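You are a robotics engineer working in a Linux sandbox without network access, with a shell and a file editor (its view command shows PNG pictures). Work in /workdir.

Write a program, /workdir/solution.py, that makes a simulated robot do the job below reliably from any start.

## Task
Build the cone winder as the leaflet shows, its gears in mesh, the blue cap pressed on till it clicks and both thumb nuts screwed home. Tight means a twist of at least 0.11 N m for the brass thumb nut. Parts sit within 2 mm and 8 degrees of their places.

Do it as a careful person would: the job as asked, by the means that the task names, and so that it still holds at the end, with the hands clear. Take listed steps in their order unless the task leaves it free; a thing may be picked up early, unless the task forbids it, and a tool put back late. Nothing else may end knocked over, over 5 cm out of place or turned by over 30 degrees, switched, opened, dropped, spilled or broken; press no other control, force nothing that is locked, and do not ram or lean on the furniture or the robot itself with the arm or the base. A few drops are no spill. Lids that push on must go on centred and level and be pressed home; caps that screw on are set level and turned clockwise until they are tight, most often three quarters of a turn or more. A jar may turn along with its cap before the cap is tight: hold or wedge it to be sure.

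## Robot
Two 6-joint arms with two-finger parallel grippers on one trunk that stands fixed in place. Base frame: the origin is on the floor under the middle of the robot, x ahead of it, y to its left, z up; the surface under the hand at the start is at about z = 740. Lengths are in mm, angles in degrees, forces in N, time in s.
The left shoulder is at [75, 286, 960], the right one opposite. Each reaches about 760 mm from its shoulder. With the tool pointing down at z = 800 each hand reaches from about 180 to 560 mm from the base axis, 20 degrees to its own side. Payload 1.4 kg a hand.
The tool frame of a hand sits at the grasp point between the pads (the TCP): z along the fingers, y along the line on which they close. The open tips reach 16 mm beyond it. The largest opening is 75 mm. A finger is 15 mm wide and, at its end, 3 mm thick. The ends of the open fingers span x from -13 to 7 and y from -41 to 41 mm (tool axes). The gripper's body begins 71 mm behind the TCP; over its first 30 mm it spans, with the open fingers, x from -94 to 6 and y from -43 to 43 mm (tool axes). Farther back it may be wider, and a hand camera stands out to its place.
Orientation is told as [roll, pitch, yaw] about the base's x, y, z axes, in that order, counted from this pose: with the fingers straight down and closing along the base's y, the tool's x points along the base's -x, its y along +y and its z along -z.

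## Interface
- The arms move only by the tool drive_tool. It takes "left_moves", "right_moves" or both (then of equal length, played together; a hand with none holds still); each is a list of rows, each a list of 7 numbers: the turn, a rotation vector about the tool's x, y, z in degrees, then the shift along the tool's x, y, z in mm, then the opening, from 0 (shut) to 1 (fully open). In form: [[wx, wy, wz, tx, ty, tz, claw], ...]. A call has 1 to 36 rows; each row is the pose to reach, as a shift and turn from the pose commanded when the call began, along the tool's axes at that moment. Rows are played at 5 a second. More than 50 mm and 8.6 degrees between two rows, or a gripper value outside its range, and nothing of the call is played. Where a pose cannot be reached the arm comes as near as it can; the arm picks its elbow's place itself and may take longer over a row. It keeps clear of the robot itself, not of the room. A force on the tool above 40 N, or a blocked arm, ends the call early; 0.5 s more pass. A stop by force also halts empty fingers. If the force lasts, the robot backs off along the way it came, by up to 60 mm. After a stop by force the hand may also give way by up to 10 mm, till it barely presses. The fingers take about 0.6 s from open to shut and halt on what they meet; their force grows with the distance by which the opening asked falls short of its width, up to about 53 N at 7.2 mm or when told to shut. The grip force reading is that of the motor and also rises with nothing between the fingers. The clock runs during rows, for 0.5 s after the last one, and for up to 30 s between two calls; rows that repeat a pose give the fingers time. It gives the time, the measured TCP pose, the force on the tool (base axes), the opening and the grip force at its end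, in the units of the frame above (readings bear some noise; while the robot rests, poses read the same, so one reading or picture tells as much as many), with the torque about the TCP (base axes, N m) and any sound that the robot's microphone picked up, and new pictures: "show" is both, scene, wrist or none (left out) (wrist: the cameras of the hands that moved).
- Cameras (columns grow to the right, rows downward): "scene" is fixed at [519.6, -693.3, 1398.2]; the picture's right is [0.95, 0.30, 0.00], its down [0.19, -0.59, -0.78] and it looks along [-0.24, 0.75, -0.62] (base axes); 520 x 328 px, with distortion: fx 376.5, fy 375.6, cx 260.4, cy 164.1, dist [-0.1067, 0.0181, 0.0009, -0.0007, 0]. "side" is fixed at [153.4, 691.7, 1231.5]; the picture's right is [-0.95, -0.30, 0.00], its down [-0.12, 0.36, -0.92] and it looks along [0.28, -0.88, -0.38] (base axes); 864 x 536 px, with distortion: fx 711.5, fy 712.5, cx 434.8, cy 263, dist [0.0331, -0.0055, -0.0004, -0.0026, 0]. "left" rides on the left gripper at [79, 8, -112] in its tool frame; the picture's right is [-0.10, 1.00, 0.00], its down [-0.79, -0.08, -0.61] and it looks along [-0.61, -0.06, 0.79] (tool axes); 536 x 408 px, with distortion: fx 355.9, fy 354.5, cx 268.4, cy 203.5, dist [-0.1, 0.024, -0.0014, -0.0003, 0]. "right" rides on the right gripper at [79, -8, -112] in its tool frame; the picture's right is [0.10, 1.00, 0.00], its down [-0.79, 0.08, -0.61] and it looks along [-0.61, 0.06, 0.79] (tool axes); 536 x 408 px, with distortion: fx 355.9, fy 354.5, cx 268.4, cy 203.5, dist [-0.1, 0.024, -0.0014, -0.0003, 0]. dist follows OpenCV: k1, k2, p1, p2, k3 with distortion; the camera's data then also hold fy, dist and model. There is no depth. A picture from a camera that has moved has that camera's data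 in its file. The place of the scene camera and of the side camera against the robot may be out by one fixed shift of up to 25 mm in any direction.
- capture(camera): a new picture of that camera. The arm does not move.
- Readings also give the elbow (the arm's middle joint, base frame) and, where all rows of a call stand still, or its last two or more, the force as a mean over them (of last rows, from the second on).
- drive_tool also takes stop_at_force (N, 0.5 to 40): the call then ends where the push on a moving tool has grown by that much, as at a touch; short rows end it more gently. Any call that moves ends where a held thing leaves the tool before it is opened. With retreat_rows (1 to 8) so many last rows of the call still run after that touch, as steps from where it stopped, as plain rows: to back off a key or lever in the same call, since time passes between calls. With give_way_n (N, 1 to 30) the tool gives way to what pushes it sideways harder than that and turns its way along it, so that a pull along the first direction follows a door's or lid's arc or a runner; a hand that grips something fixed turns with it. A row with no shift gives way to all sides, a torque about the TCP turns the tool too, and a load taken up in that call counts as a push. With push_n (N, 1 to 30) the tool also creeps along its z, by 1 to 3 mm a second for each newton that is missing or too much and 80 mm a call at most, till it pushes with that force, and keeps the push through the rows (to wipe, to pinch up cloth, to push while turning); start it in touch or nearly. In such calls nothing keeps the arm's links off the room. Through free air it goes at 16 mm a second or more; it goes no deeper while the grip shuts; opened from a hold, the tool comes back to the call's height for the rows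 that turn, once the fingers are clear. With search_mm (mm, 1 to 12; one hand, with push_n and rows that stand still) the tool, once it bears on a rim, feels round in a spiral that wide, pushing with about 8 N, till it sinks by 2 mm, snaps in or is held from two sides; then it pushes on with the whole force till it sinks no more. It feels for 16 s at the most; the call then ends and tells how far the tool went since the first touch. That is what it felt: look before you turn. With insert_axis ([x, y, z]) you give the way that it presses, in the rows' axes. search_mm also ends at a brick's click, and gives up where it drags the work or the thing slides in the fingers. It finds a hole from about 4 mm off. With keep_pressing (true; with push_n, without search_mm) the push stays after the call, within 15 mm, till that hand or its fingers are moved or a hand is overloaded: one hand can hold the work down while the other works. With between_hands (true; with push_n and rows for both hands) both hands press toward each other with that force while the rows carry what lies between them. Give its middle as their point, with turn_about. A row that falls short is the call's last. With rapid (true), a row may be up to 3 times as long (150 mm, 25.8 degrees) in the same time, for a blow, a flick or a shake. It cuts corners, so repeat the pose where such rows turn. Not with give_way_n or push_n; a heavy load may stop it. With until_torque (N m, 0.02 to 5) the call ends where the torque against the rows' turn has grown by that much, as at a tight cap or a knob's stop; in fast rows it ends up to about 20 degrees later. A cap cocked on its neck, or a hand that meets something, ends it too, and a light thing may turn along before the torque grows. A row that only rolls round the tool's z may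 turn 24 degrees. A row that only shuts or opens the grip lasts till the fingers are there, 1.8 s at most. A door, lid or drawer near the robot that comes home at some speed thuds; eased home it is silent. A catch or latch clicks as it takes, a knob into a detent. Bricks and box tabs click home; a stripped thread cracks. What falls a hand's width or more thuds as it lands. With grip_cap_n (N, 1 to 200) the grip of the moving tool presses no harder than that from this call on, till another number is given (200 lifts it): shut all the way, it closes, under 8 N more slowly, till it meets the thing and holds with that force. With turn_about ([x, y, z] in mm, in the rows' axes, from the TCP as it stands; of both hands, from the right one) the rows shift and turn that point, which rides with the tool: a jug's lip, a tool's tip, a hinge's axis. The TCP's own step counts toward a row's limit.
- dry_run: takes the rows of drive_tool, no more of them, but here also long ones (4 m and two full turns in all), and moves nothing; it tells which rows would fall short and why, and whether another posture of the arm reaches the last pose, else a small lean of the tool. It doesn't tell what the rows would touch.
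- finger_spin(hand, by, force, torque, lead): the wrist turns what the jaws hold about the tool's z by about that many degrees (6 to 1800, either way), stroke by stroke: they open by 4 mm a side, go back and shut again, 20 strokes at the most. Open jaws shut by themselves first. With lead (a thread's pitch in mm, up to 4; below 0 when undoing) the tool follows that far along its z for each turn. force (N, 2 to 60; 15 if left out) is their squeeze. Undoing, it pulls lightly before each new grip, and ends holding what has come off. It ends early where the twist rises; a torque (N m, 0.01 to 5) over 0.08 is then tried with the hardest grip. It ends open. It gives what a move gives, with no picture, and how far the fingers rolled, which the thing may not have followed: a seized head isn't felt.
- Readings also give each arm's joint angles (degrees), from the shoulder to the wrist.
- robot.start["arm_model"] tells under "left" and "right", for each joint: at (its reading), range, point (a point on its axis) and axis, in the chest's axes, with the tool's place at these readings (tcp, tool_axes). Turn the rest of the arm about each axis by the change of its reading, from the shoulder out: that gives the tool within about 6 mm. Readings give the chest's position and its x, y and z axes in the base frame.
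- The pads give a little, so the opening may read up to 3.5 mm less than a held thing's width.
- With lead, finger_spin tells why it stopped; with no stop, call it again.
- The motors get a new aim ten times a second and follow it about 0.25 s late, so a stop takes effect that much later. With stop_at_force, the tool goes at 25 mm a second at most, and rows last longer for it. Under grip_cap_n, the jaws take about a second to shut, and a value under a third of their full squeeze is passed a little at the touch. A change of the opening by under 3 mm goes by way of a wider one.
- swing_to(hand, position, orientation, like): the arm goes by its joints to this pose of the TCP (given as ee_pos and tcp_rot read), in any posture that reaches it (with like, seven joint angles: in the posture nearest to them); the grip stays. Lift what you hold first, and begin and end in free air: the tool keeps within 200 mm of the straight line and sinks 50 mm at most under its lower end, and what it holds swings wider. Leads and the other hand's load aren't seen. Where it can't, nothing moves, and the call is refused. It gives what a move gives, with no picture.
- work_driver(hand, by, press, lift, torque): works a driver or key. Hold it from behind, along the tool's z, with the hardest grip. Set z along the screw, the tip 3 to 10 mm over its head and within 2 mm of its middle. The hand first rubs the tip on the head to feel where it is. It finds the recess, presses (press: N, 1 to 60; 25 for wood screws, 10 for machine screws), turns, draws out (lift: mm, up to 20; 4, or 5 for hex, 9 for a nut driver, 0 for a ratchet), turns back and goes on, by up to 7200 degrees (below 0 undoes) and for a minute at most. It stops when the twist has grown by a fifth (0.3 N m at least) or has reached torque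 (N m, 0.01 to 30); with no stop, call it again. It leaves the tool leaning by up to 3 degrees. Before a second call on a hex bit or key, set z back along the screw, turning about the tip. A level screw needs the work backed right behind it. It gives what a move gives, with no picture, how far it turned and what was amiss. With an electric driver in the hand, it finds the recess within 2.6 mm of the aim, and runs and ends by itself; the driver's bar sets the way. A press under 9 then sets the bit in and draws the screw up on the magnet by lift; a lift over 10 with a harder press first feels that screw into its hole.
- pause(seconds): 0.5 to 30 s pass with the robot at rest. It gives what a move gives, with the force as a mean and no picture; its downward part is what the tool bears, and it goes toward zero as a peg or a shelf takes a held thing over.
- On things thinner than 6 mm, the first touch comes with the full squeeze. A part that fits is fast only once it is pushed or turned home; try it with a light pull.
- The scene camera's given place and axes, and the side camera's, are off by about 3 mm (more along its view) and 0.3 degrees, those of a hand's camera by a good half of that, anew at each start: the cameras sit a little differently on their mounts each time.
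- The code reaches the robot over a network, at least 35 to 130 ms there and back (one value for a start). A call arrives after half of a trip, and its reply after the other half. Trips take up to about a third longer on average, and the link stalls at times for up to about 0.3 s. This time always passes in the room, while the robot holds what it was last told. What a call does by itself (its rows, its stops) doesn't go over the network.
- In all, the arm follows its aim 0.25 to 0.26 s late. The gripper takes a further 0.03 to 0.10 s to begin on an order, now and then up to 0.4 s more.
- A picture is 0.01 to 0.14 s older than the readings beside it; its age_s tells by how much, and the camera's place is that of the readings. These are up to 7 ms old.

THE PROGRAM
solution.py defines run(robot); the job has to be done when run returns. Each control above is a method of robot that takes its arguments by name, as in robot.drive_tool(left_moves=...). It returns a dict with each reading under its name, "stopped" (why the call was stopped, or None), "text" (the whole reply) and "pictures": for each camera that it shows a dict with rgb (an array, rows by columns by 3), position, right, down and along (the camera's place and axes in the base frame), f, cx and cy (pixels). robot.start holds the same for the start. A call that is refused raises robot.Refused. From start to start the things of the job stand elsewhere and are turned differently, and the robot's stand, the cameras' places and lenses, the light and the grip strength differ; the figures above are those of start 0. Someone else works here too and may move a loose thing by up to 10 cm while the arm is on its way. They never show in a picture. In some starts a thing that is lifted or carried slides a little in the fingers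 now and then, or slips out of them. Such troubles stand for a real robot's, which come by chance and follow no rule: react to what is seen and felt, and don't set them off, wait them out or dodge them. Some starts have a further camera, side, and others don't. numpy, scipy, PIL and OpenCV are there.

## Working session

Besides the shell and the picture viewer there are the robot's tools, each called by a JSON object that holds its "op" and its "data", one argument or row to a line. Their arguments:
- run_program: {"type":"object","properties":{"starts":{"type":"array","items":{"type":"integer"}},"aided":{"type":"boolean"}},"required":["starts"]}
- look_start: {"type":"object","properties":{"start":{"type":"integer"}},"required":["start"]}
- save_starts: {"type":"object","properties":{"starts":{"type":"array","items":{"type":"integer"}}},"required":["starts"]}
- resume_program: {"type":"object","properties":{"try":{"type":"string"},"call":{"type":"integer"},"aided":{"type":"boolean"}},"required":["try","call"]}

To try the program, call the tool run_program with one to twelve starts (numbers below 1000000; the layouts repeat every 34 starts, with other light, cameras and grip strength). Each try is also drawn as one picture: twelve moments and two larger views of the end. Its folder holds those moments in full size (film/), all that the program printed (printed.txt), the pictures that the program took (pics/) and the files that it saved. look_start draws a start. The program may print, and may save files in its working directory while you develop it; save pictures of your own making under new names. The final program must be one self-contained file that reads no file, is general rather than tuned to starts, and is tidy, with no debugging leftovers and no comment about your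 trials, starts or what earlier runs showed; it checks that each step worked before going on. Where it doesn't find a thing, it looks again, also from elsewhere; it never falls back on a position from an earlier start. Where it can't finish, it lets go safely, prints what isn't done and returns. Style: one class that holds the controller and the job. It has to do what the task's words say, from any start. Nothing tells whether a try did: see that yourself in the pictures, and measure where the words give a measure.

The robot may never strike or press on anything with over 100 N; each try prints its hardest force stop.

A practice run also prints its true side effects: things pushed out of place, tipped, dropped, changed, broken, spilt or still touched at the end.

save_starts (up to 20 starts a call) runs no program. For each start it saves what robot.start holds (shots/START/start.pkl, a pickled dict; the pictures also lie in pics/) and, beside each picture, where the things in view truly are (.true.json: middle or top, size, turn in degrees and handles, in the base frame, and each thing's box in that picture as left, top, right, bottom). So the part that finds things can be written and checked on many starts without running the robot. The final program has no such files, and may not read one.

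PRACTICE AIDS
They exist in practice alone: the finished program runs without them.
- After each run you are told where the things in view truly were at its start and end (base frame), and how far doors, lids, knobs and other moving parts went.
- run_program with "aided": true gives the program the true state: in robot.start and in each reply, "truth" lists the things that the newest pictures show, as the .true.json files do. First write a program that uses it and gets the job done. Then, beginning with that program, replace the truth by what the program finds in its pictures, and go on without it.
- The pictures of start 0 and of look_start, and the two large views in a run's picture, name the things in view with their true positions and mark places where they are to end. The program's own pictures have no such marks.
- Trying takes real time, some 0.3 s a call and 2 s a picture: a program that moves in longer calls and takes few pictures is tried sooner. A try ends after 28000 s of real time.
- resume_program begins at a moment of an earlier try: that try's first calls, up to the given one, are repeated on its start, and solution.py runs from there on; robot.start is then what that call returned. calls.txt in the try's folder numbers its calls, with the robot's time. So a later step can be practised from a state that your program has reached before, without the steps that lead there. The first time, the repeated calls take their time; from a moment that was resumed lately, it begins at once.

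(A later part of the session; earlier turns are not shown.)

```bash
cd /workdir/dev && ls && wc -l src/*.py && cat build.py && cat hook.py && cat ed.py
```

```text
_sol.py
ba.pkl
ba.py
ba2.pkl
ba2.py
base.py
bases.pkl
brief.py
build.py
cal.py
cal0.pkl
cal2.py
cal3.py
calq.py
common.py
d0.txt
d1.txt
det0.pkl
det1.pkl
detect.py
dims.py
drops.pkl
drops.py
e_job_v1.bak
ed.py
ev1.pkl
ev1.py
ev2.py
ev3.py
ev4.py
ev5.py
ev6.py
ev6_0.txt
fing.py
holetest.py
hook.py
kin.py
lag.py
lag2.py
lag3.py
last.sh
lib.py
p1.py
p2.py
p3.py
p4.py
p5.py
p6.py
planall.py
replay.py
sheet.py
src
src_bak1
stiff.py
t1.py
t2.py
t3.py
t4.py
t5.py
t6.py
t7.py
t8.py
tones.py
vis.py
x1.py
x10.py
x11.py
x12.py
x13.py
x14.py
x15.py
x16.py
x17.py
x2.py
x3.py
x4.py
x5.py
x6.py
x7.py
x8.py
x9.py
  269 src/a_geometry.py
  308 src/b_pictures.py
  183 src/c_models.py
  140 src/d_arms.py
  842 src/e_job.py
 1742 total
import glob,sys
def source(dev=None):
    s=''.join(open(f).read() for f in sorted(glob.glob('/workdir/dev/src/*.py')))
    if dev: s+='\n\n'+open('/workdir/dev/hook.py').read()+'\n\n'+open('/workdir/dev/'+dev).read()
    return s
if __name__=='__main__':
    open('/workdir/solution.py','w').write(source(*sys.argv[1:]))
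import pickle, time, os, traceback, base64, zlib
np.set_printoptions(precision=1, suppress=True, linewidth=200)


RESUME = None


class Proxy:
    def __init__(s, robot, owner):
        s.r, s.o, s.start, s.Refused, s.n, s.log = robot, owner, robot.start, robot.Refused, 0, []
        s.drop = None

    def __getattr__(s, name):
        def call(**kw):
            s.o.flush()
            key = [k for k in kw if k.endswith('_moves')]
            if name == 'drive_tool' and s.drop is not None and len(kw[key[0]]) > 4:
                rows = [list(r) for r in kw[key[0]]]; k = int(s.drop * len(rows)); s.drop = None
                rows = rows[:k + 3]; gap = s.o.reply[key[0][:-5] + 'finger_gap']
                for r in rows[k:]: r[6] = min(1, (gap + 10) / 75)
                s.r.drive_tool(**{key[0]: rows}); s.n += 1; s.log.append(('injected', {}, {}))
                r = s.r.drive_tool(**{key[0]: [[0] * 7] * 3}); r['stopped'] = 'left the tool'
                s.o.note('  INJECTED at row', k, r[key[0][:-5] + 'ee_pos'])
            else:
                r = getattr(s.r, name)(**kw)
            s.n += 1
            s.log.append((name, kw, r))
            if 'truth' in r: s.o.truth = r['truth']
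            if 'time' in r:
                s.o.t = r['time']
                extra = [l for l in r['text'].split('\n') if not l.startswith(('time', 'left_', 'right_', 'chest', 'left joints', 'right joints', 'truth'))]
                extra = [l[:110] for l in extra if not l.startswith('stops so far')]
                if extra or r.get('stopped'): s.o.note('  ROBOT', extra)
            return r
        return call


class Dev(WinderBuilder):
    def __init__(s, robot):
        s.pending, s.count, s.t, s.truth, s.t0 = None, 0, 0, [], time.time()
        s.file = open('log.txt', 'w'); s.views = []
        if RESUME:
            s.robot = Proxy(robot, s); s.restore('/workdir/runs/%s/ck_%s.pkl' % RESUME); s.reply = robot.start
        else:
            super().__init__(Proxy(robot, s))

    def note(s, *things):
        text = ' '.join('%.2f' % t if isinstance(t, (float, np.floating)) else str(t) for t in things)
        s.file.write('[%d %.0f/%.0f] %s\n' % (s.robot.n, s.t, time.time() - s.t0, text)); s.file.flush()

    def look(s, arm, *a, **k):
        v = super().look(arm, *a, **k)
        s.count += 1; s.pending = v; v.call = len(s.robot.log) - 1; f = getattr(v, 'base_fit', None)
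        s.note('  look', s.count, arm.side[0], v.tool[:3, 3], 'h%.1f t%.1f' % (heading_of(v.tool), tilt_of(v.tool)),
               *(('base', v.on_base, f.support, int(f.count), offset(s.base, f.pose), 'sd', np.sqrt(np.diag(f.spread))[:3]) if f else ()))
        return v

    def flush(s):
        v, s.pending = s.pending, None
        if v is None: return
        s.views.append(dict(n=s.count, call=v.call, lens=v.lens, eye=v.eye, tool=v.tool, gap=v.gap, side=v.arm.side, on_base=v.on_base, base=s.base, truth=s.truth, blockers=v.blockers,
            parts=[(p.kind.name, p.pose) for p in s.parts], held=(v.arm.held.part.kind.name, v.tool @ v.arm.held.pose) if v.arm.held else None))
        im = cv2.resize(v.smooth, None, fx=2, fy=2, interpolation=cv2.INTER_CUBIC)
        im = np.clip(255 * (np.maximum(im, 0) / 255.) ** .7, 0, 255).astype(np.uint8)
        things = [(m, p, (0, 255, 255)) for m, p in s.standing()]
        if v.arm.held: things.append((v.arm.held.part.kind.model, v.tool @ v.arm.held.pose, (255, 0, 255)))
        for m, p, col in things:
            others = [h for mm, pp, _ in things if pp is not p for h in placed(mm.hulls, pp)]
            for u in sight(v, m, p, others).pixels: cv2.circle(im, tuple(np.int32(np.round(u * 2 + .5))), 1, col, -1)
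        im = np.ascontiguousarray(im[::-1, ::-1, ::-1]); cv2.putText(im, str(s.count), (5, 30), 0, 1, (0, 0, 255), 2)
        cv2.imwrite('v%03d.jpg' % s.count, im)

    def true_of(s, kind):
        key = {'small gear': 'small', 'brass gear': 'brass g', 'large gear': 'large', 'crank': 'crank', 'cone plate': 'cone p', 'blue cap': 'blue', 'cone': 'winding', 'thumb nut': 'brass t', 'yarn guide': 'yarn'}[kind.name]
        return 'T' + ';'.join('%d,%d,%d y%d t%d f%d' % (*t['centre'], t['yaw'], t['tilt'], t['foot_top_z'][0]) for t in s.truth if t['name'].startswith(key))

    def checkpoint(s, name):
        state = {k: v for k, v in s.__dict__.items() if k not in ('robot', 'file', 'pending', 'reply', 't0', 'truth', 'views') and not callable(v)}
        kinds = [p.kind for p in s.parts]; state['calls'] = s.robot.n
        for p in s.parts: p.kind = None
        pickle.dump(state, open('ck_%s.pkl' % name, 'wb'))
        for p, k in zip(s.parts, kinds): p.kind = k
        s.note('CHECKPOINT', name)

    def restore(s, path):
        s.__dict__.update(pickle.load(open(path, 'rb')))
        for p, k in zip(s.parts, KINDS): p.kind = k
        s.robot.n = s.calls if 'calls' in s.__dict__ else 0



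def run(robot):
    w = Dev(robot)
    try:
        experiment(w)
    except Exception:
        print(traceback.format_exc()[-500:]); w.note(traceback.format_exc())
    w.flush()
    pickle.dump((robot.start, w.robot.log), open('log.pkl', 'wb'))
    pickle.dump(w.views, open('views.pkl', 'wb'))
def sub(f,*pairs):
    f='/workdir/dev/src/'+{'a':'a_geometry','b':'b_pictures','c':'c_models','d':'d_arms','e':'e_job'}[f]+'.py'
    s=open(f).read()
    for a,b in pairs:
        assert s.count(a)==1,(s.count(a),a)
        s=s.replace(a,b)
    open(f,'w').write(s)
```

```bash
cd /workdir/dev && cat src/a_geometry.py src/b_pictures.py
```

```text
"""Builds the cone winder with two soft arms, guided by the cameras on the hands.

Lengths are in mm and angles in degrees. Poses are 4 x 4 matrices in the robot's base frame.
"""
from types import SimpleNamespace as Record

import cv2
import numpy as np
from scipy.spatial import ConvexHull


# ---------------------------------------------------------------- rigid motions

def turn(vector):
    """Rotation matrix of a rotation vector."""
    return cv2.Rodrigues(np.radians(np.asarray(vector, float)))[0]


def turn_of(matrix):
    """Rotation vectors of rotation matrices."""
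    axis = (matrix[..., [2, 0, 1], [1, 2, 0]] - matrix[..., [1, 2, 0], [2, 0, 1]]) / 2
    sine = np.linalg.norm(axis, axis=-1, keepdims=True)
    cosine = (np.trace(matrix, axis1=-2, axis2=-1)[..., None] - 1) / 2
    return axis / np.maximum(sine, 1e-12) * np.degrees(np.arctan2(sine, cosine))


def frame(place=(0, 0, 0), axes=None):
    pose = np.eye(4)
    pose[:3, 3] = place
    if axes is not None:
        left, _, right = np.linalg.svd(axes)
        pose[:3, :3] = left @ right
    return pose


def upright(place=(0, 0, 0), yaw=0.0):
    return frame(place, turn([0, 0, yaw]))


def inverse(pose):
    return np.linalg.inv(pose)


def carry(pose, points):
    """Points taken through a pose, or rows of points through each of an array of poses."""
    place = pose[:3, 3] if pose.ndim == 2 else pose[:, None, :3, 3]
    return np.asarray(points, float) @ np.swapaxes(pose[..., :3, :3], -1, -2) + place


def nudge(pose, step):
    """The pose shifted by step[:3] and turned about its own origin by step[3:], along the outer axes."""
    return frame(pose[:3, 3] + step[:3], turn(step[3:]) @ pose[:3, :3])


def offset(pose, other):
    """The step that nudges pose to other."""
    rotation = other[..., :3, :3] @ np.swapaxes(pose[..., :3, :3], -1, -2)
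    return np.concatenate([other[..., :3, 3] - pose[..., :3, 3], turn_of(rotation)], -1)


def raised(pose, height):
    return frame((0, 0, height)) @ pose


def turned(pose, point, yaw):
    """The pose turned about the vertical through a point."""
    return upright(point, yaw) @ frame(-np.asarray(point, float)) @ pose


def yaw_of(pose):
    return np.degrees(np.arctan2(pose[1, 0] - pose[0, 1], pose[0, 0] + pose[1, 1]))


def lean_of(pose):
    return np.degrees(np.arccos(np.clip(pose[2, 2], -1, 1)))


def wrap(angle, period=360.0):
    return (angle + period / 2) % period - period / 2


def spread_of(*sigmas):
    return np.diag(np.square(np.array(sigmas, float)))


def spread_about(pose, point, spread, yaw=0.0):
    """A pose's covariance, given the covariance of its motion about a point, along axes turned by yaw."""
    about = np.kron(np.eye(2), turn([0, 0, yaw]))
    about[:3, 3:] = np.radians(np.cross(about[3:, 3:].T, pose[:3, 3] - point)).T
    return about @ spread @ about.T


# ---------------------------------------------------------------- shapes

def circle(count):
    angles = np.arange(count) * 2 * np.pi / count
    return np.c_[np.cos(angles), np.sin(angles)]


def hull(points):
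    """Half spaces, as rows (normal, offset), whose meet is the convex hull of the points."""
    return np.unique(ConvexHull(points).equations.round(4), axis=0)


def prism(foot, top, low, high):
    return np.r_[np.c_[foot, np.full(len(foot), low)], np.c_[top, np.full(len(top), high)]]


def drum(radius, low, high, top=None, at=(0, 0), rims=(True, True), sign=0, trust=1.0):
    """An upright cylinder or cone. sign tells if it is redder (1) or less red (-1) than what lies around it."""
    top = radius if top is None else top
    return Record(kind="drum", radius=radius, top=top, low=low, high=high, at=np.array(at, float), rims=rims, sign=sign,
                  trust=trust, corners=prism(at + radius * circle(14), at + top * circle(14), low, high))


def block(half_x, half_y, low, high, at=(0, 0), rounded=False, sign=0, trust=1.0):
    """An upright box. A rounded one shows no edges but its silhouette."""
    outline = np.array(at, float) + np.array([[1, -1], [1, 1], [-1, 1], [-1, -1]]) * [half_x, half_y]
    return Record(kind="block", half=np.array([half_x, half_y]), at=np.array(at, float), outline=outline, low=low,
                  high=high, rounded=rounded, sign=sign, trust=trust, corners=prism(outline, outline, low, high))


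def teeth(count, flank, high):
    """A gear rim with a tooth along x. flank lists the radius and half width of a tooth from its root to its tip."""
    side = np.array([(radius, -half) for radius, half in flank] + flank[::-1])
    outline = np.vstack([side @ turn([0, 0, 360 * k / count])[:2, :2].T for k in range(count)])
    root = flank[0][0] * circle(14)
    return Record(kind="teeth", count=count, outline=outline, radius=flank[-1][0], top=flank[-1][0], at=np.zeros(2), low=0.0,
                  high=high, rounded=False, sign=0, trust=1.0, corners=prism(root, root, 0, high))


def mark(solid):
    """Only the outlines of a solid's ends: a hole's mouths or a flat patch."""
    solid.corners = None
    return solid


def line(points, outward):
    """A free edge through the points."""
    points = np.array(points, float)
    return Record(kind="line", points=points, outward=np.tile(outward, (len(points) - 1, 1)), sign=0, trust=1.0,
                  corners=None)


def shape(*solids):
    bulks = [solid.corners for solid in solids if solid.corners is not None]
    return Record(solids=solids, hulls=[hull(corners) for corners in bulks], corners=np.vstack([np.zeros((0, 3)), *bulks]))


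def strokes(starts, ends, outward, spacing, sign):
    """Sample straight edges. Each row holds a point, its tangent, the outward direction and the sign."""
    lengths = np.linalg.norm(ends - starts, axis=1)
    counts = np.maximum(np.round(lengths / spacing), 1).astype(int)
    index = np.repeat(np.arange(len(starts)), counts)
    share = (np.arange(len(index)) - np.repeat(np.cumsum(counts) - counts, counts) + 0.5) / counts[index]
    along = (ends - starts)[index]
    return np.c_[starts[index] + along * share[:, None], along / counts[index, None], outward[index],
                 np.broadcast_to(sign, len(starts))[index]]


def drum_edges(solid, eye, spacing):
    toward = eye[:2] - solid.at
    distance = max(np.linalg.norm(toward), 1e-6)
    bulk = solid.corners is not None
    taper = (solid.top - solid.radius) / max(solid.high - solid.low, 1e-6)
    limit = (solid.radius + taper * (eye[2] - solid.low)) / distance
    rows = []
    for radius, height, shown, open_to_eye in ((solid.radius, solid.low, solid.rims[0], eye[2] < solid.low),
                                               (solid.top, solid.high, solid.rims[1], eye[2] > solid.high)):
        if shown:
            out = circle(max(10, int(2 * np.pi * radius / spacing)))
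            facing = (out @ toward / distance > limit) & bulk
            flat = np.zeros(len(out))
            along = out[:, ::-1] * [-1, 1] * 2 * np.pi * radius / len(out)
            rim = np.c_[solid.at + radius * out, flat + height, along, flat, out, flat,
                        np.where(facing & open_to_eye, 0, solid.sign)]
            rows.append(rim[facing | open_to_eye])
    if bulk and abs(limit) < 1:
        angles = np.arctan2(toward[1], toward[0]) + np.array([-1, 1]) * np.arccos(limit)
        out = np.c_[np.cos(angles), np.sin(angles)]
        ends = prism(solid.at + solid.radius * out, solid.at + solid.top * out, solid.low, solid.high)
        rows.append(strokes(ends[:2], ends[2:], np.c_[out, [0, 0]], spacing, solid.sign))
    return rows


def outline_edges(solid, eye, spacing):
    here, after = solid.outline, np.roll(solid.outline, -1, axis=0)
    out = np.c_[after[:, 1] - here[:, 1], here[:, 0] - after[:, 0], np.zeros(len(here))]
    out /= np.linalg.norm(out, axis=1)[:, None]
    facing = (((eye[:2] - here) * out[:, :2]).sum(1) > 0) & (solid.corners is not None)
    low, high = np.split(prism(here, here, solid.low, solid.high), 2)
    rows = []
    for level, open_to_eye in ((high, eye[2] > solid.high), (low, eye[2] < solid.low)):
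        shown = facing ^ open_to_eye if solid.rounded else facing | open_to_eye
        if open_to_eye or solid.kind == "block":
            sign = np.where(facing & open_to_eye, 0, solid.sign)
            rows.append(strokes(level[shown], np.roll(level, -1, axis=0)[shown], out[shown], spacing, sign[shown]))
    if solid.kind == "teeth":
        facing &= np.minimum(np.hypot(*here.T), np.hypot(*after.T)) > solid.radius - 0.01
    if not solid.rounded:
        before = np.roll(facing, 1)
        seen = facing | before
        back = np.where(facing[:, None], np.roll(out, 1, axis=0), out)
        rows.append(strokes(low[seen], high[seen], back[seen], spacing, np.where(facing & before, 0, solid.sign)[seen]))
    return rows


def hidden(points, eye, hulls, skin=0.0):
    """Which of the points have one of the hulls, grown by skin, between them and the eye."""
    covered = np.zeros(len(points), bool)
    for planes in hulls:
        near = points @ planes[:, :3].T + planes[:, 3] - skin
        far = planes[:, :3] @ eye + planes[:, 3] - skin
        close = ~((near > 0) & (far > 0)).any(1)
        if close.any():
            near = near[close]
            crossing = near / np.where(np.abs(near - far) < 1e-9, 1e-9, near - far)
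            covered[close] |= np.where(near > 0, crossing, 0).max(1) < np.where(far > 0, crossing, 1).min(1)
    return covered


def edges(model, eye, spacing):
    """The edge samples of a shape that an eye (in the shape's own frame) sees, each with its solid's trust."""
    rows = [np.zeros((0, 11))]
    for solid in model.solids:
        if solid.kind == "line":
            found = [strokes(solid.points[:-1], solid.points[1:], solid.outward, spacing, solid.sign)]
        else:
            found = (drum_edges if solid.kind == "drum" else outline_edges)(solid, eye, spacing)
        rows += [np.c_[some, np.full(len(some), solid.trust)] for some in found]
    rows = np.vstack(rows)
    return rows[~hidden(rows[:, :3], eye, model.hulls, -0.3)]


def placed(hulls, pose):
    """Hulls of a shape, taken to where the shape stands."""
    back = inverse(pose)
    return [planes @ back for planes in hulls]


def distance_to(model, points, under=False):
    """How far points (in a shape's frame) stay from the shape and, if asked for, from all that lies under it."""
    least = np.full(points.shape[:-1], np.inf)
    for solid in model.solids:
        if solid.corners is None:
            continue
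        flat = points[..., :2] - solid.at
        if solid.kind == "block":
            beyond = np.abs(flat) - solid.half
            aside = np.linalg.norm(np.maximum(beyond, 0), axis=-1) + np.minimum(beyond.max(-1), 0)
        else:
            radius = np.interp(points[..., 2], (solid.low, solid.high), (solid.radius, solid.top))
            aside = np.hypot(flat[..., 0], flat[..., 1]) - radius
        above = np.maximum(points[..., 2] - solid.high, -np.inf if under else solid.low - points[..., 2])
        outside = np.hypot(np.maximum(aside, 0), np.maximum(above, 0))
        least = np.minimum(least, outside + np.minimum(np.maximum(aside, above), 0))
    return least


def distance_over(model, points):
    return distance_to(model, points, under=True)


def lowest_point(model, axes):
    """The height of a turned shape's lowest point over its origin."""
    rims = [prism(solid.outline, solid.outline, 0, solid.high) for solid in model.solids if solid.kind == "teeth"]
    return (np.vstack([model.corners, *rims]) @ axes[2]).min()


# ---------------------------------------------------------------- pictures

def make_view(picture, eye, blockers=()):
    """A picture with its camera's pose, and the hulls that stand in front of the scene."""
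    lens = [float(v) for v in (picture["f"], picture["fy"], picture["cx"], picture["cy"], *picture["dist"][:4])]
    smooth = cv2.GaussianBlur(picture["rgb"].astype(np.float32), (0, 0), 0.7)
    return Record(smooth=smooth, lens=lens, eye=eye, blockers=list(blockers), tones=None, ridges=None)


def project(view, points):
    """Pixels of points; those that lie behind the camera or far outside the picture come out negative."""
    local = (points - view.eye[:3, 3].astype(points.dtype)) @ view.eye[:3, :3].astype(points.dtype)
    depth = np.maximum(local[..., 2], 1e-3)
    x, y = np.clip(local[..., 0] / depth, -2, 2), np.clip(local[..., 1] / depth, -2, 2)
    fx, fy, cx, cy, k1, k2, p1, p2 = view.lens
    square = x * x + y * y
    gain = 1 + square * (k1 + k2 * square)
    u = fx * (x * gain + 2 * p1 * x * y + p2 * (square + 2 * x * x)) + cx
    v = fy * (y * gain + 2 * p2 * x * y + p1 * (square + 2 * y * y)) + cy
    return np.where((square < 2)[..., None], np.stack([u, v], -1), -1000)


def in_picture(view, pixels, margin=3):
    height, width = view.smooth.shape[:2]
    u, v = pixels[..., 0], pixels[..., 1]
    return (u > margin) & (u < width - 1 - margin) & (v > margin) & (v < height - 1 - margin)


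def visible(view, points, blockers=()):
    shown = in_picture(view, project(view, points))
    shown[shown] = ~hidden(points[shown], view.eye[:3, 3], [*view.blockers, *blockers])
    return shown


def sample(image, pixels, method=cv2.INTER_LINEAR):
    """The image's values at rows of pixels; zero outside the picture."""
    pixels = np.ascontiguousarray(pixels, np.float32)
    return np.concatenate([cv2.remap(image, pixels[k:k + 30000], None, method) for k in range(0, len(pixels), 30000)])


def sight(view, model, pose, blockers=(), apart=4.0):
    """The visible edge samples of a shape at a pose, with their pixels and outward normals in the picture."""
    eye = view.eye[:3, 3]
    rows = edges(model, carry(inverse(pose), eye), apart * np.linalg.norm(eye - pose[:3, 3]) / view.lens[0])
    points = carry(pose, rows[:, :3])
    pixels = project(view, points)
    along = (project(view, points + 0.05 * rows[:, 3:6] @ pose[:3, :3].T) - pixels) / 0.05
    out = project(view, points + 0.1 * rows[:, 6:9] @ pose[:3, :3].T) - pixels
    length = np.linalg.norm(along, axis=1)
    normals = along[:, ::-1] * [1, -1] / np.maximum(length, 1e-9)[:, None]
    normals *= np.where((normals * out).sum(1) < 0, -1, 1)[:, None]
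    keep = in_picture(view, pixels) & ~hidden(points, eye, view.blockers, 0.8) & ~hidden(points, eye, blockers, -0.3)
    return Record(local=rows[keep, :3], sign=rows[keep, 9], pixels=pixels[keep], normals=normals[keep],
                  weight=(np.minimum(length / apart, 1) * rows[:, 10])[keep], share=keep.sum() / max(len(keep), 1))


def find_edges(view, seen, reach):
    """For each edge sample, the offset along its normal and the merit of the best edge within reach."""
    steps = np.arange(-reach - 1.5, reach + 1.6, 0.5)
    across = seen.pixels[:, None] + seen.normals[:, None] * steps[:, None]
    along = (seen.normals[:, ::-1] * [1, -1])[:, None]
    corner = np.array(view.smooth.shape[1::-1]) - 3
    profile = sum(sample(view.smooth, np.clip(across + k * along, 1, corner), cv2.INTER_CUBIC) for k in (-1, 0, 1)) / 3
    change = profile[:, 4:] - profile[:, :-4]
    level = (profile[:, 4:] + profile[:, :-4]).mean(2) / 2
    strength = np.linalg.norm(change, axis=2) * (change[..., 0] * seen.sign[:, None] <= 0)
    before, middle, after = strength[:, :-2], strength[:, 1:-1], strength[:, 2:]
    shift = steps[3:-3] + 0.25 * (before - after) / np.minimum(before - 2 * middle + after, -1e-6)
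    contrast = middle / (level[:, 1:-1] + 30)
    merit = contrast ** 2 / (contrast ** 2 + 0.12 ** 2) * ((middle >= before) & (middle > after))
    best = np.argmax(np.sqrt(contrast) * merit * np.exp(-np.square(steps[3:-3] / reach)), axis=1)
    rows = np.arange(len(best))
    return np.clip(shift[rows, best], -reach, reach), merit[rows, best]


def fit(view, model, prior, spread, reaches=(6, 4, 2.5, 2), blockers=(), start=None):
    """Fit a shape's pose to the edges of a picture, given a prior pose with its 6 x 6 covariance.

    support is the share of the visible outline that lies on edges, count the number of such samples.
    """
    prior_weight = np.linalg.inv(spread)
    pose = prior if start is None else start
    result = Record(pose=pose, spread=spread, support=0.0, count=0.0, share=0.0, surprise=0.0)
    for reach in reaches:
        seen = sight(view, model, pose, blockers)
        if len(seen.local) < 6:
            break
        shift, merit = find_edges(view, seen, reach)
        target = seen.pixels + seen.normals * shift[:, None]
        arms = seen.local @ pose[:3, :3].T
        moved = project(view, (pose[:3, 3] + arms)[:, None] + 0.05 * np.eye(3)) - seen.pixels[:, None]
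        slope = (moved * seen.normals[:, None]).sum(2) / 0.05
        slope = np.c_[slope, np.radians(np.cross(arms, slope))]
        for scale in (reach / 2, reach / 3, reach / 4, reach / 4):
            miss = ((target - project(view, carry(pose, seen.local))) * seen.normals).sum(1)
            trust = merit * seen.weight / (1 + (miss / scale) ** 2) ** 2 / max(0.7, scale) ** 2
            weight = slope.T @ (slope * trust[:, None]) + prior_weight
            pose = nudge(pose, np.linalg.solve(weight, slope.T @ (trust * miss) + prior_weight @ offset(pose, prior)))
        count = (merit * seen.weight * np.exp(-np.square(miss))).sum()
        step = offset(prior, pose)
        result = Record(pose=pose, spread=np.linalg.inv(weight), support=count / seen.weight.sum(), count=count,
                        share=seen.share, surprise=step @ prior_weight @ step)
    return result


def depth_spread(view, pose, sigma):
    """The covariance of a pose that is unsure only in its distance from the camera."""
    ray = np.r_[pose[:3, 3] - view.eye[:3, 3], 0, 0, 0]
    return np.outer(ray, ray) * sigma ** 2 / (ray @ ray)


def best_fit(view, model, priors, spread, reaches=(4, 2.5, 2), blockers=()):
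    return max((fit(view, model, prior, spread, reaches, blockers) for prior in priors), key=lambda result: result.support)


def turn_square(view, gear, pose, blockers):
    """A gear's pose turned by as many teeth as bring its square onto the edges of a picture."""
    rim, _, square = gear.model.solids[:3]
    poses = [pose @ upright(yaw=wrap(360 * tooth / rim.count, 180)) for tooth in range(int(rim.count * gear.period / 360))]
    return max(poses, key=lambda pose: fit(view, shape(square), pose, spread_of(0.5, 0.5, 0.5, 0.1, 0.1, 0.3), (2, 2),
                                           blockers).support)


def ridges(view):
    """Per pixel, the direction of an edge as a vector of doubled angle, of a length up to 1 for a clear edge."""
    if view.ridges is None:
        across, down = (cv2.Sobel(view.smooth, cv2.CV_32F, *order) / 4 / (view.smooth.mean(2, keepdims=True) + 30)
                        for order in ((1, 0), (0, 1)))
        xx, xy, yy = (across * across).sum(2), (across * down).sum(2), (down * down).sum(2)
        field = np.dstack([xx - yy, 2 * xy]) / (xx + yy + 0.15 ** 2)[..., None]
        view.ridges = cv2.GaussianBlur(field.astype(np.float32), (0, 0), 0.7)
    return view.ridges


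def match(view, model, pose, shifts, blockers=()):
    """How well a shape's outline lies on edges, for the pose moved by each of the shifts."""
    seen = sight(view, model, pose, blockers, apart=5.0)
    if len(seen.local) < 6:
        return np.zeros(len(shifts))
    some = slice(None, None, len(seen.local) // 120 + 1)
    (x, y), weight = seen.normals[some].T, seen.weight[some]
    points = carry(pose, seen.local[some]).astype(np.float32) + shifts[:, None].astype(np.float32)
    field = sample(ridges(view), project(view, points))
    return (field[..., 0] @ (weight * (x * x - y * y)) + field[..., 1] @ (weight * 2 * x * y)) / weight.sum()


def tones(view):
    """Per pixel, the brightness and two colour ratios as logarithms, counted from those of the table."""
    if view.tones is None:
        mix = np.array([[1 / 3, 1, 0], [1 / 3, -1, 1], [1 / 3, 0, -1]], np.float32)
        image = np.log(view.smooth + 10) @ mix
        points = table_grid(*middle_and_half(BENCH), 8)
        points = points[visible(view, points)]
        values = sample(image, project(view, points)[:, None])[:, 0] if len(points) > 50 else image.reshape(-1, 3)
        warm = values[:, 1] + values[:, 2] > np.percentile(values[:, 1] + values[:, 2], 30)
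        view.tones = image - np.median(values[warm], axis=0)
    return view.tones


def table_grid(middle, half, step):
    x, y = np.meshgrid(*[np.arange(-reach, reach + 1e-6, step) + at for at, reach in zip(middle, half)])
    return np.c_[x.ravel(), y.ravel(), np.full(x.size, TABLE)]


def tone_at(view, kind, places):
    """The colour that a part's top would show at each of the places."""
    radius, height = kind.patch
    points = (places[:, None] + np.c_[radius * circle(7), np.full(7, height)]).astype(np.float32)
    return np.median(sample(tones(view), project(view, points)), axis=1)


def tone_miss(view, kind, places):
    return np.square((tone_at(view, kind, places) - kind.tone[0]) / kind.tone[1]).sum(1)


def candidates(view, kind, middle, half, stances, count, blockers=()):
    """Poses within a rectangle of the table at which colour and outline suggest a part, with colour misses and scores."""
    step = kind.grain * np.clip(np.linalg.norm(view.eye[:3, 3] - [*middle, TABLE]) / view.lens[0], 0.5, 1.0)
    places = table_grid(middle, half, step)
    places = places[visible(view, places + [0, 0, kind.patch[1]])]
    if not len(places):
        return []
    misses = tone_miss(view, kind, places)
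    likely = np.argsort(misses)[:min(int((misses < 25).sum()), 150000 // len(stances))]
    likely = likely[~hidden(places[likely] + [0, 0, kind.patch[1]], view.eye[:3, 3], blockers)]
    places, misses = places[likely], misses[likely]
    scores = np.zeros((len(places), len(stances)))
    cells = np.unique(places[:, :2] // 70, axis=0, return_inverse=True)[1].ravel()
    for cell in np.unique(cells):
        inside = cells == cell
        centre = places[inside].mean(0)
        for column, stance in enumerate(stances):
            scores[inside, column] = match(view, kind.model, frame(centre) @ stance, places[inside] - centre)
    best = scores.max(1, initial=-1) - 0.005 * misses
    found = []
    while len(found) < count and best.max(initial=0) > 0:
        index = np.argmax(best)
        found.append((frame(places[index]) @ stances[np.argmax(scores[index])], misses[index], best[index]))
        best[np.linalg.norm(places - places[index], axis=1) < 12] = -1
    return found


def search_part(view, kind, middle, half, blockers=(), count=3):
    """Fits of a part that stands on the table within a rectangle, the best first."""
    stances = [upright(yaw=yaw) for yaw in kind.yaws]
    found = []
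    for pose, miss, _ in candidates(view, kind, middle, half, stances, count):
        slack = np.linalg.norm(view.eye[:3, 3] - pose[:3, 3]) / 300
        result = fit(view, kind.model, pose, spread_of(6, 6, 3 * slack, slack, slack, 8), (4, 3, 2, 2), blockers)
        result.kind, result.score = kind, result.support * min(1, 0.3 + result.share) - 0.008 * miss
        found.append(result)
    return sorted(found, key=lambda result: -result.score)


def search_table(view, kinds, blockers):
    """Sightings of parts anywhere on the table. Of two at one place, the one that explains more of the picture stays."""
    found = [result for kind in kinds for result in search_part(view, kind, *middle_and_half(BENCH), blockers, 4)]
    return [one for one in found if one.score > one.kind.least and not any(
        np.linalg.norm(offset(one.pose, other.pose)[:2]) < 18
        and other.count * other.support ** 2 > one.count * one.support ** 2 for other in found)]


def resting_ways(kind):
    """The turns in which a fallen part may rest, in groups that have its core at one height."""
    size = np.linalg.norm(kind.model.corners - kind.fall.core, axis=1).max()
    spins = kind.yaws[::len(kind.yaws) // 12 + 1] if kind.model.solids[0].kind == "teeth" or kind is CRANK else (0,)
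    ways = [(0, 0, kind.yaws)] + [(lean, spin, np.linspace(0, 360, int(size * lean / 80) + 6, endpoint=False))
                                  for lean in (20, 40, 60) if lean < 1.3 * kind.fall.tips_at for spin in spins[:12]]
    for lean, spins in kind.fall.lies.items():
        around = kind.yaws if lean == 180 else np.linspace(0, 360, int(1.5 * size) + 6, endpoint=False)
        ways += [(lean, spin, around) for spin in spins]
    return [[turn([0, 0, yaw]) @ turn([0, lean, 0]) @ turn([0, 0, spin]) for yaw in around] for lean, spin, around in ways]


def loose_tone(kind):
    return kind.tone[0], kind.tone[1] * [1.6, 1.3, 1.3]


def tone_share(view, kind, pose, blockers):
    """The share of a part's visible body that has the part's colour."""
    solids = [solid.corners for solid in kind.model.solids if solid.corners is not None and solid.trust]
    points = carry(pose, np.vstack([corners.mean(0) + (corners - corners.mean(0)) * 0.7 for corners in solids]))
    points = points[visible(view, points, blockers)]
    if len(points) < 5:
        return 0.0
    mean, spread = loose_tone(kind)
    return np.exp(-np.square((sample(tones(view), project(view, points)[:, None])[:, 0] - mean) / spread).sum(1) / 10).mean()


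def known_scene(view, things):
    """The hulls of known things (shapes with their poses), and the edges that they show in a view."""
    hulls = [placed(model.hulls, pose) for model, pose in things]
    seen = [sight(view, model, pose, sum(hulls[:k] + hulls[k + 1:], []), apart=2.0) for k, (model, pose) in enumerate(things)]
    return Record(hulls=sum(hulls, []), pixels=np.vstack([one.pixels for one in seen]),
                  normals=np.vstack([one.normals for one in seen]))


def judge(view, kind, result, scene):
    """Score a fit by its colour and by those of its edges that no known thing explains."""
    seen = sight(view, kind.model, result.pose, scene.hulls)
    explained = ((np.linalg.norm(seen.pixels[:, None] - scene.pixels, axis=2) < 2)
                 & (np.abs(seen.normals @ scene.normals.T) > 0.9)).any(1)
    support = result.support * (1 - seen.weight @ explained / max(seen.weight.sum(), 1))
    colour = np.clip((tone_share(view, kind, result.pose, scene.hulls) - 0.3) / 0.45, 0, 1)
    result.score = support * min(1, 0.3 + result.share) * colour
    result.evidence = seen.weight.sum() * (support * colour - 0.25)
    return result


def fit_fallen(view, kind, pose, level, scene):
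    """Fit a part that rests with its lowest point near a level, and may lean more or less than in the given pose."""
    for reaches in ((6, 4), (3, 2, 2)):
        ray = carry(pose, kind.fall.core) - view.eye[:3, 3]
        lift = level - pose[2, 3] - lowest_point(kind.model, pose[:3, :3])
        pose = frame(ray * lift / min(ray[2], -0.5 * np.linalg.norm(ray))) @ pose
        spread = spread_about(pose, carry(pose, kind.fall.core), spread_of(6, 6, 1.5, 7, 7, 7)) + depth_spread(view, pose, 2)
        result = fit(view, kind.model, pose, spread, reaches, scene.hulls)
        pose = result.pose
    return judge(view, kind, result, scene)


def search_fallen(view, kind, grounds, scene, count=40):
    """Fits of a part that may rest in any way on rectangles (middle, half, level), the best first."""
    found = []
    for ways in resting_ways(kind):
        height = kind.fall.core @ ways[0][2] - lowest_point(kind.model, ways[0])
        for middle, half, level in grounds:
            lift = level - TABLE + height
            body = Record(model=kind.model, patch=(kind.fall.radius, lift), tone=loose_tone(kind), grain=2.0)
            stances = [frame((0, 0, lift), axes) @ frame(-kind.fall.core) for axes in ways]
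            found += [(score, pose, level) for pose, _, score in candidates(view, body, middle, half, stances, 4, scene.hulls)]
    found.sort(key=lambda candidate: -candidate[0])
    return sorted((fit_fallen(view, kind, pose, level, scene) for _, pose, level in found[:count]),
                  key=lambda result: -result.evidence)


def search_base(view):
    """The best fit of the base anywhere on the table, for a camera that may be several degrees off."""
    stances = [upright((0, 0, lift), yaw) for yaw in (-6, -3, 0, 3, 6) for lift in (-24, -12, 0, 12, 24)]
    fits = [fit(view, BASE.model, pose, spread_of(20, 20, 20, 4, 4, 4), (12, 8, 6, 4, 3, 2))
            for pose, _, _ in candidates(view, BASE, *middle_and_half(BENCH), stances, 6)]
    return max(fits, key=lambda result: result.support * result.count, default=None)


def middle_and_half(bounds):
    return np.mean(bounds, axis=1), np.ptp(bounds, axis=1) / 2
```

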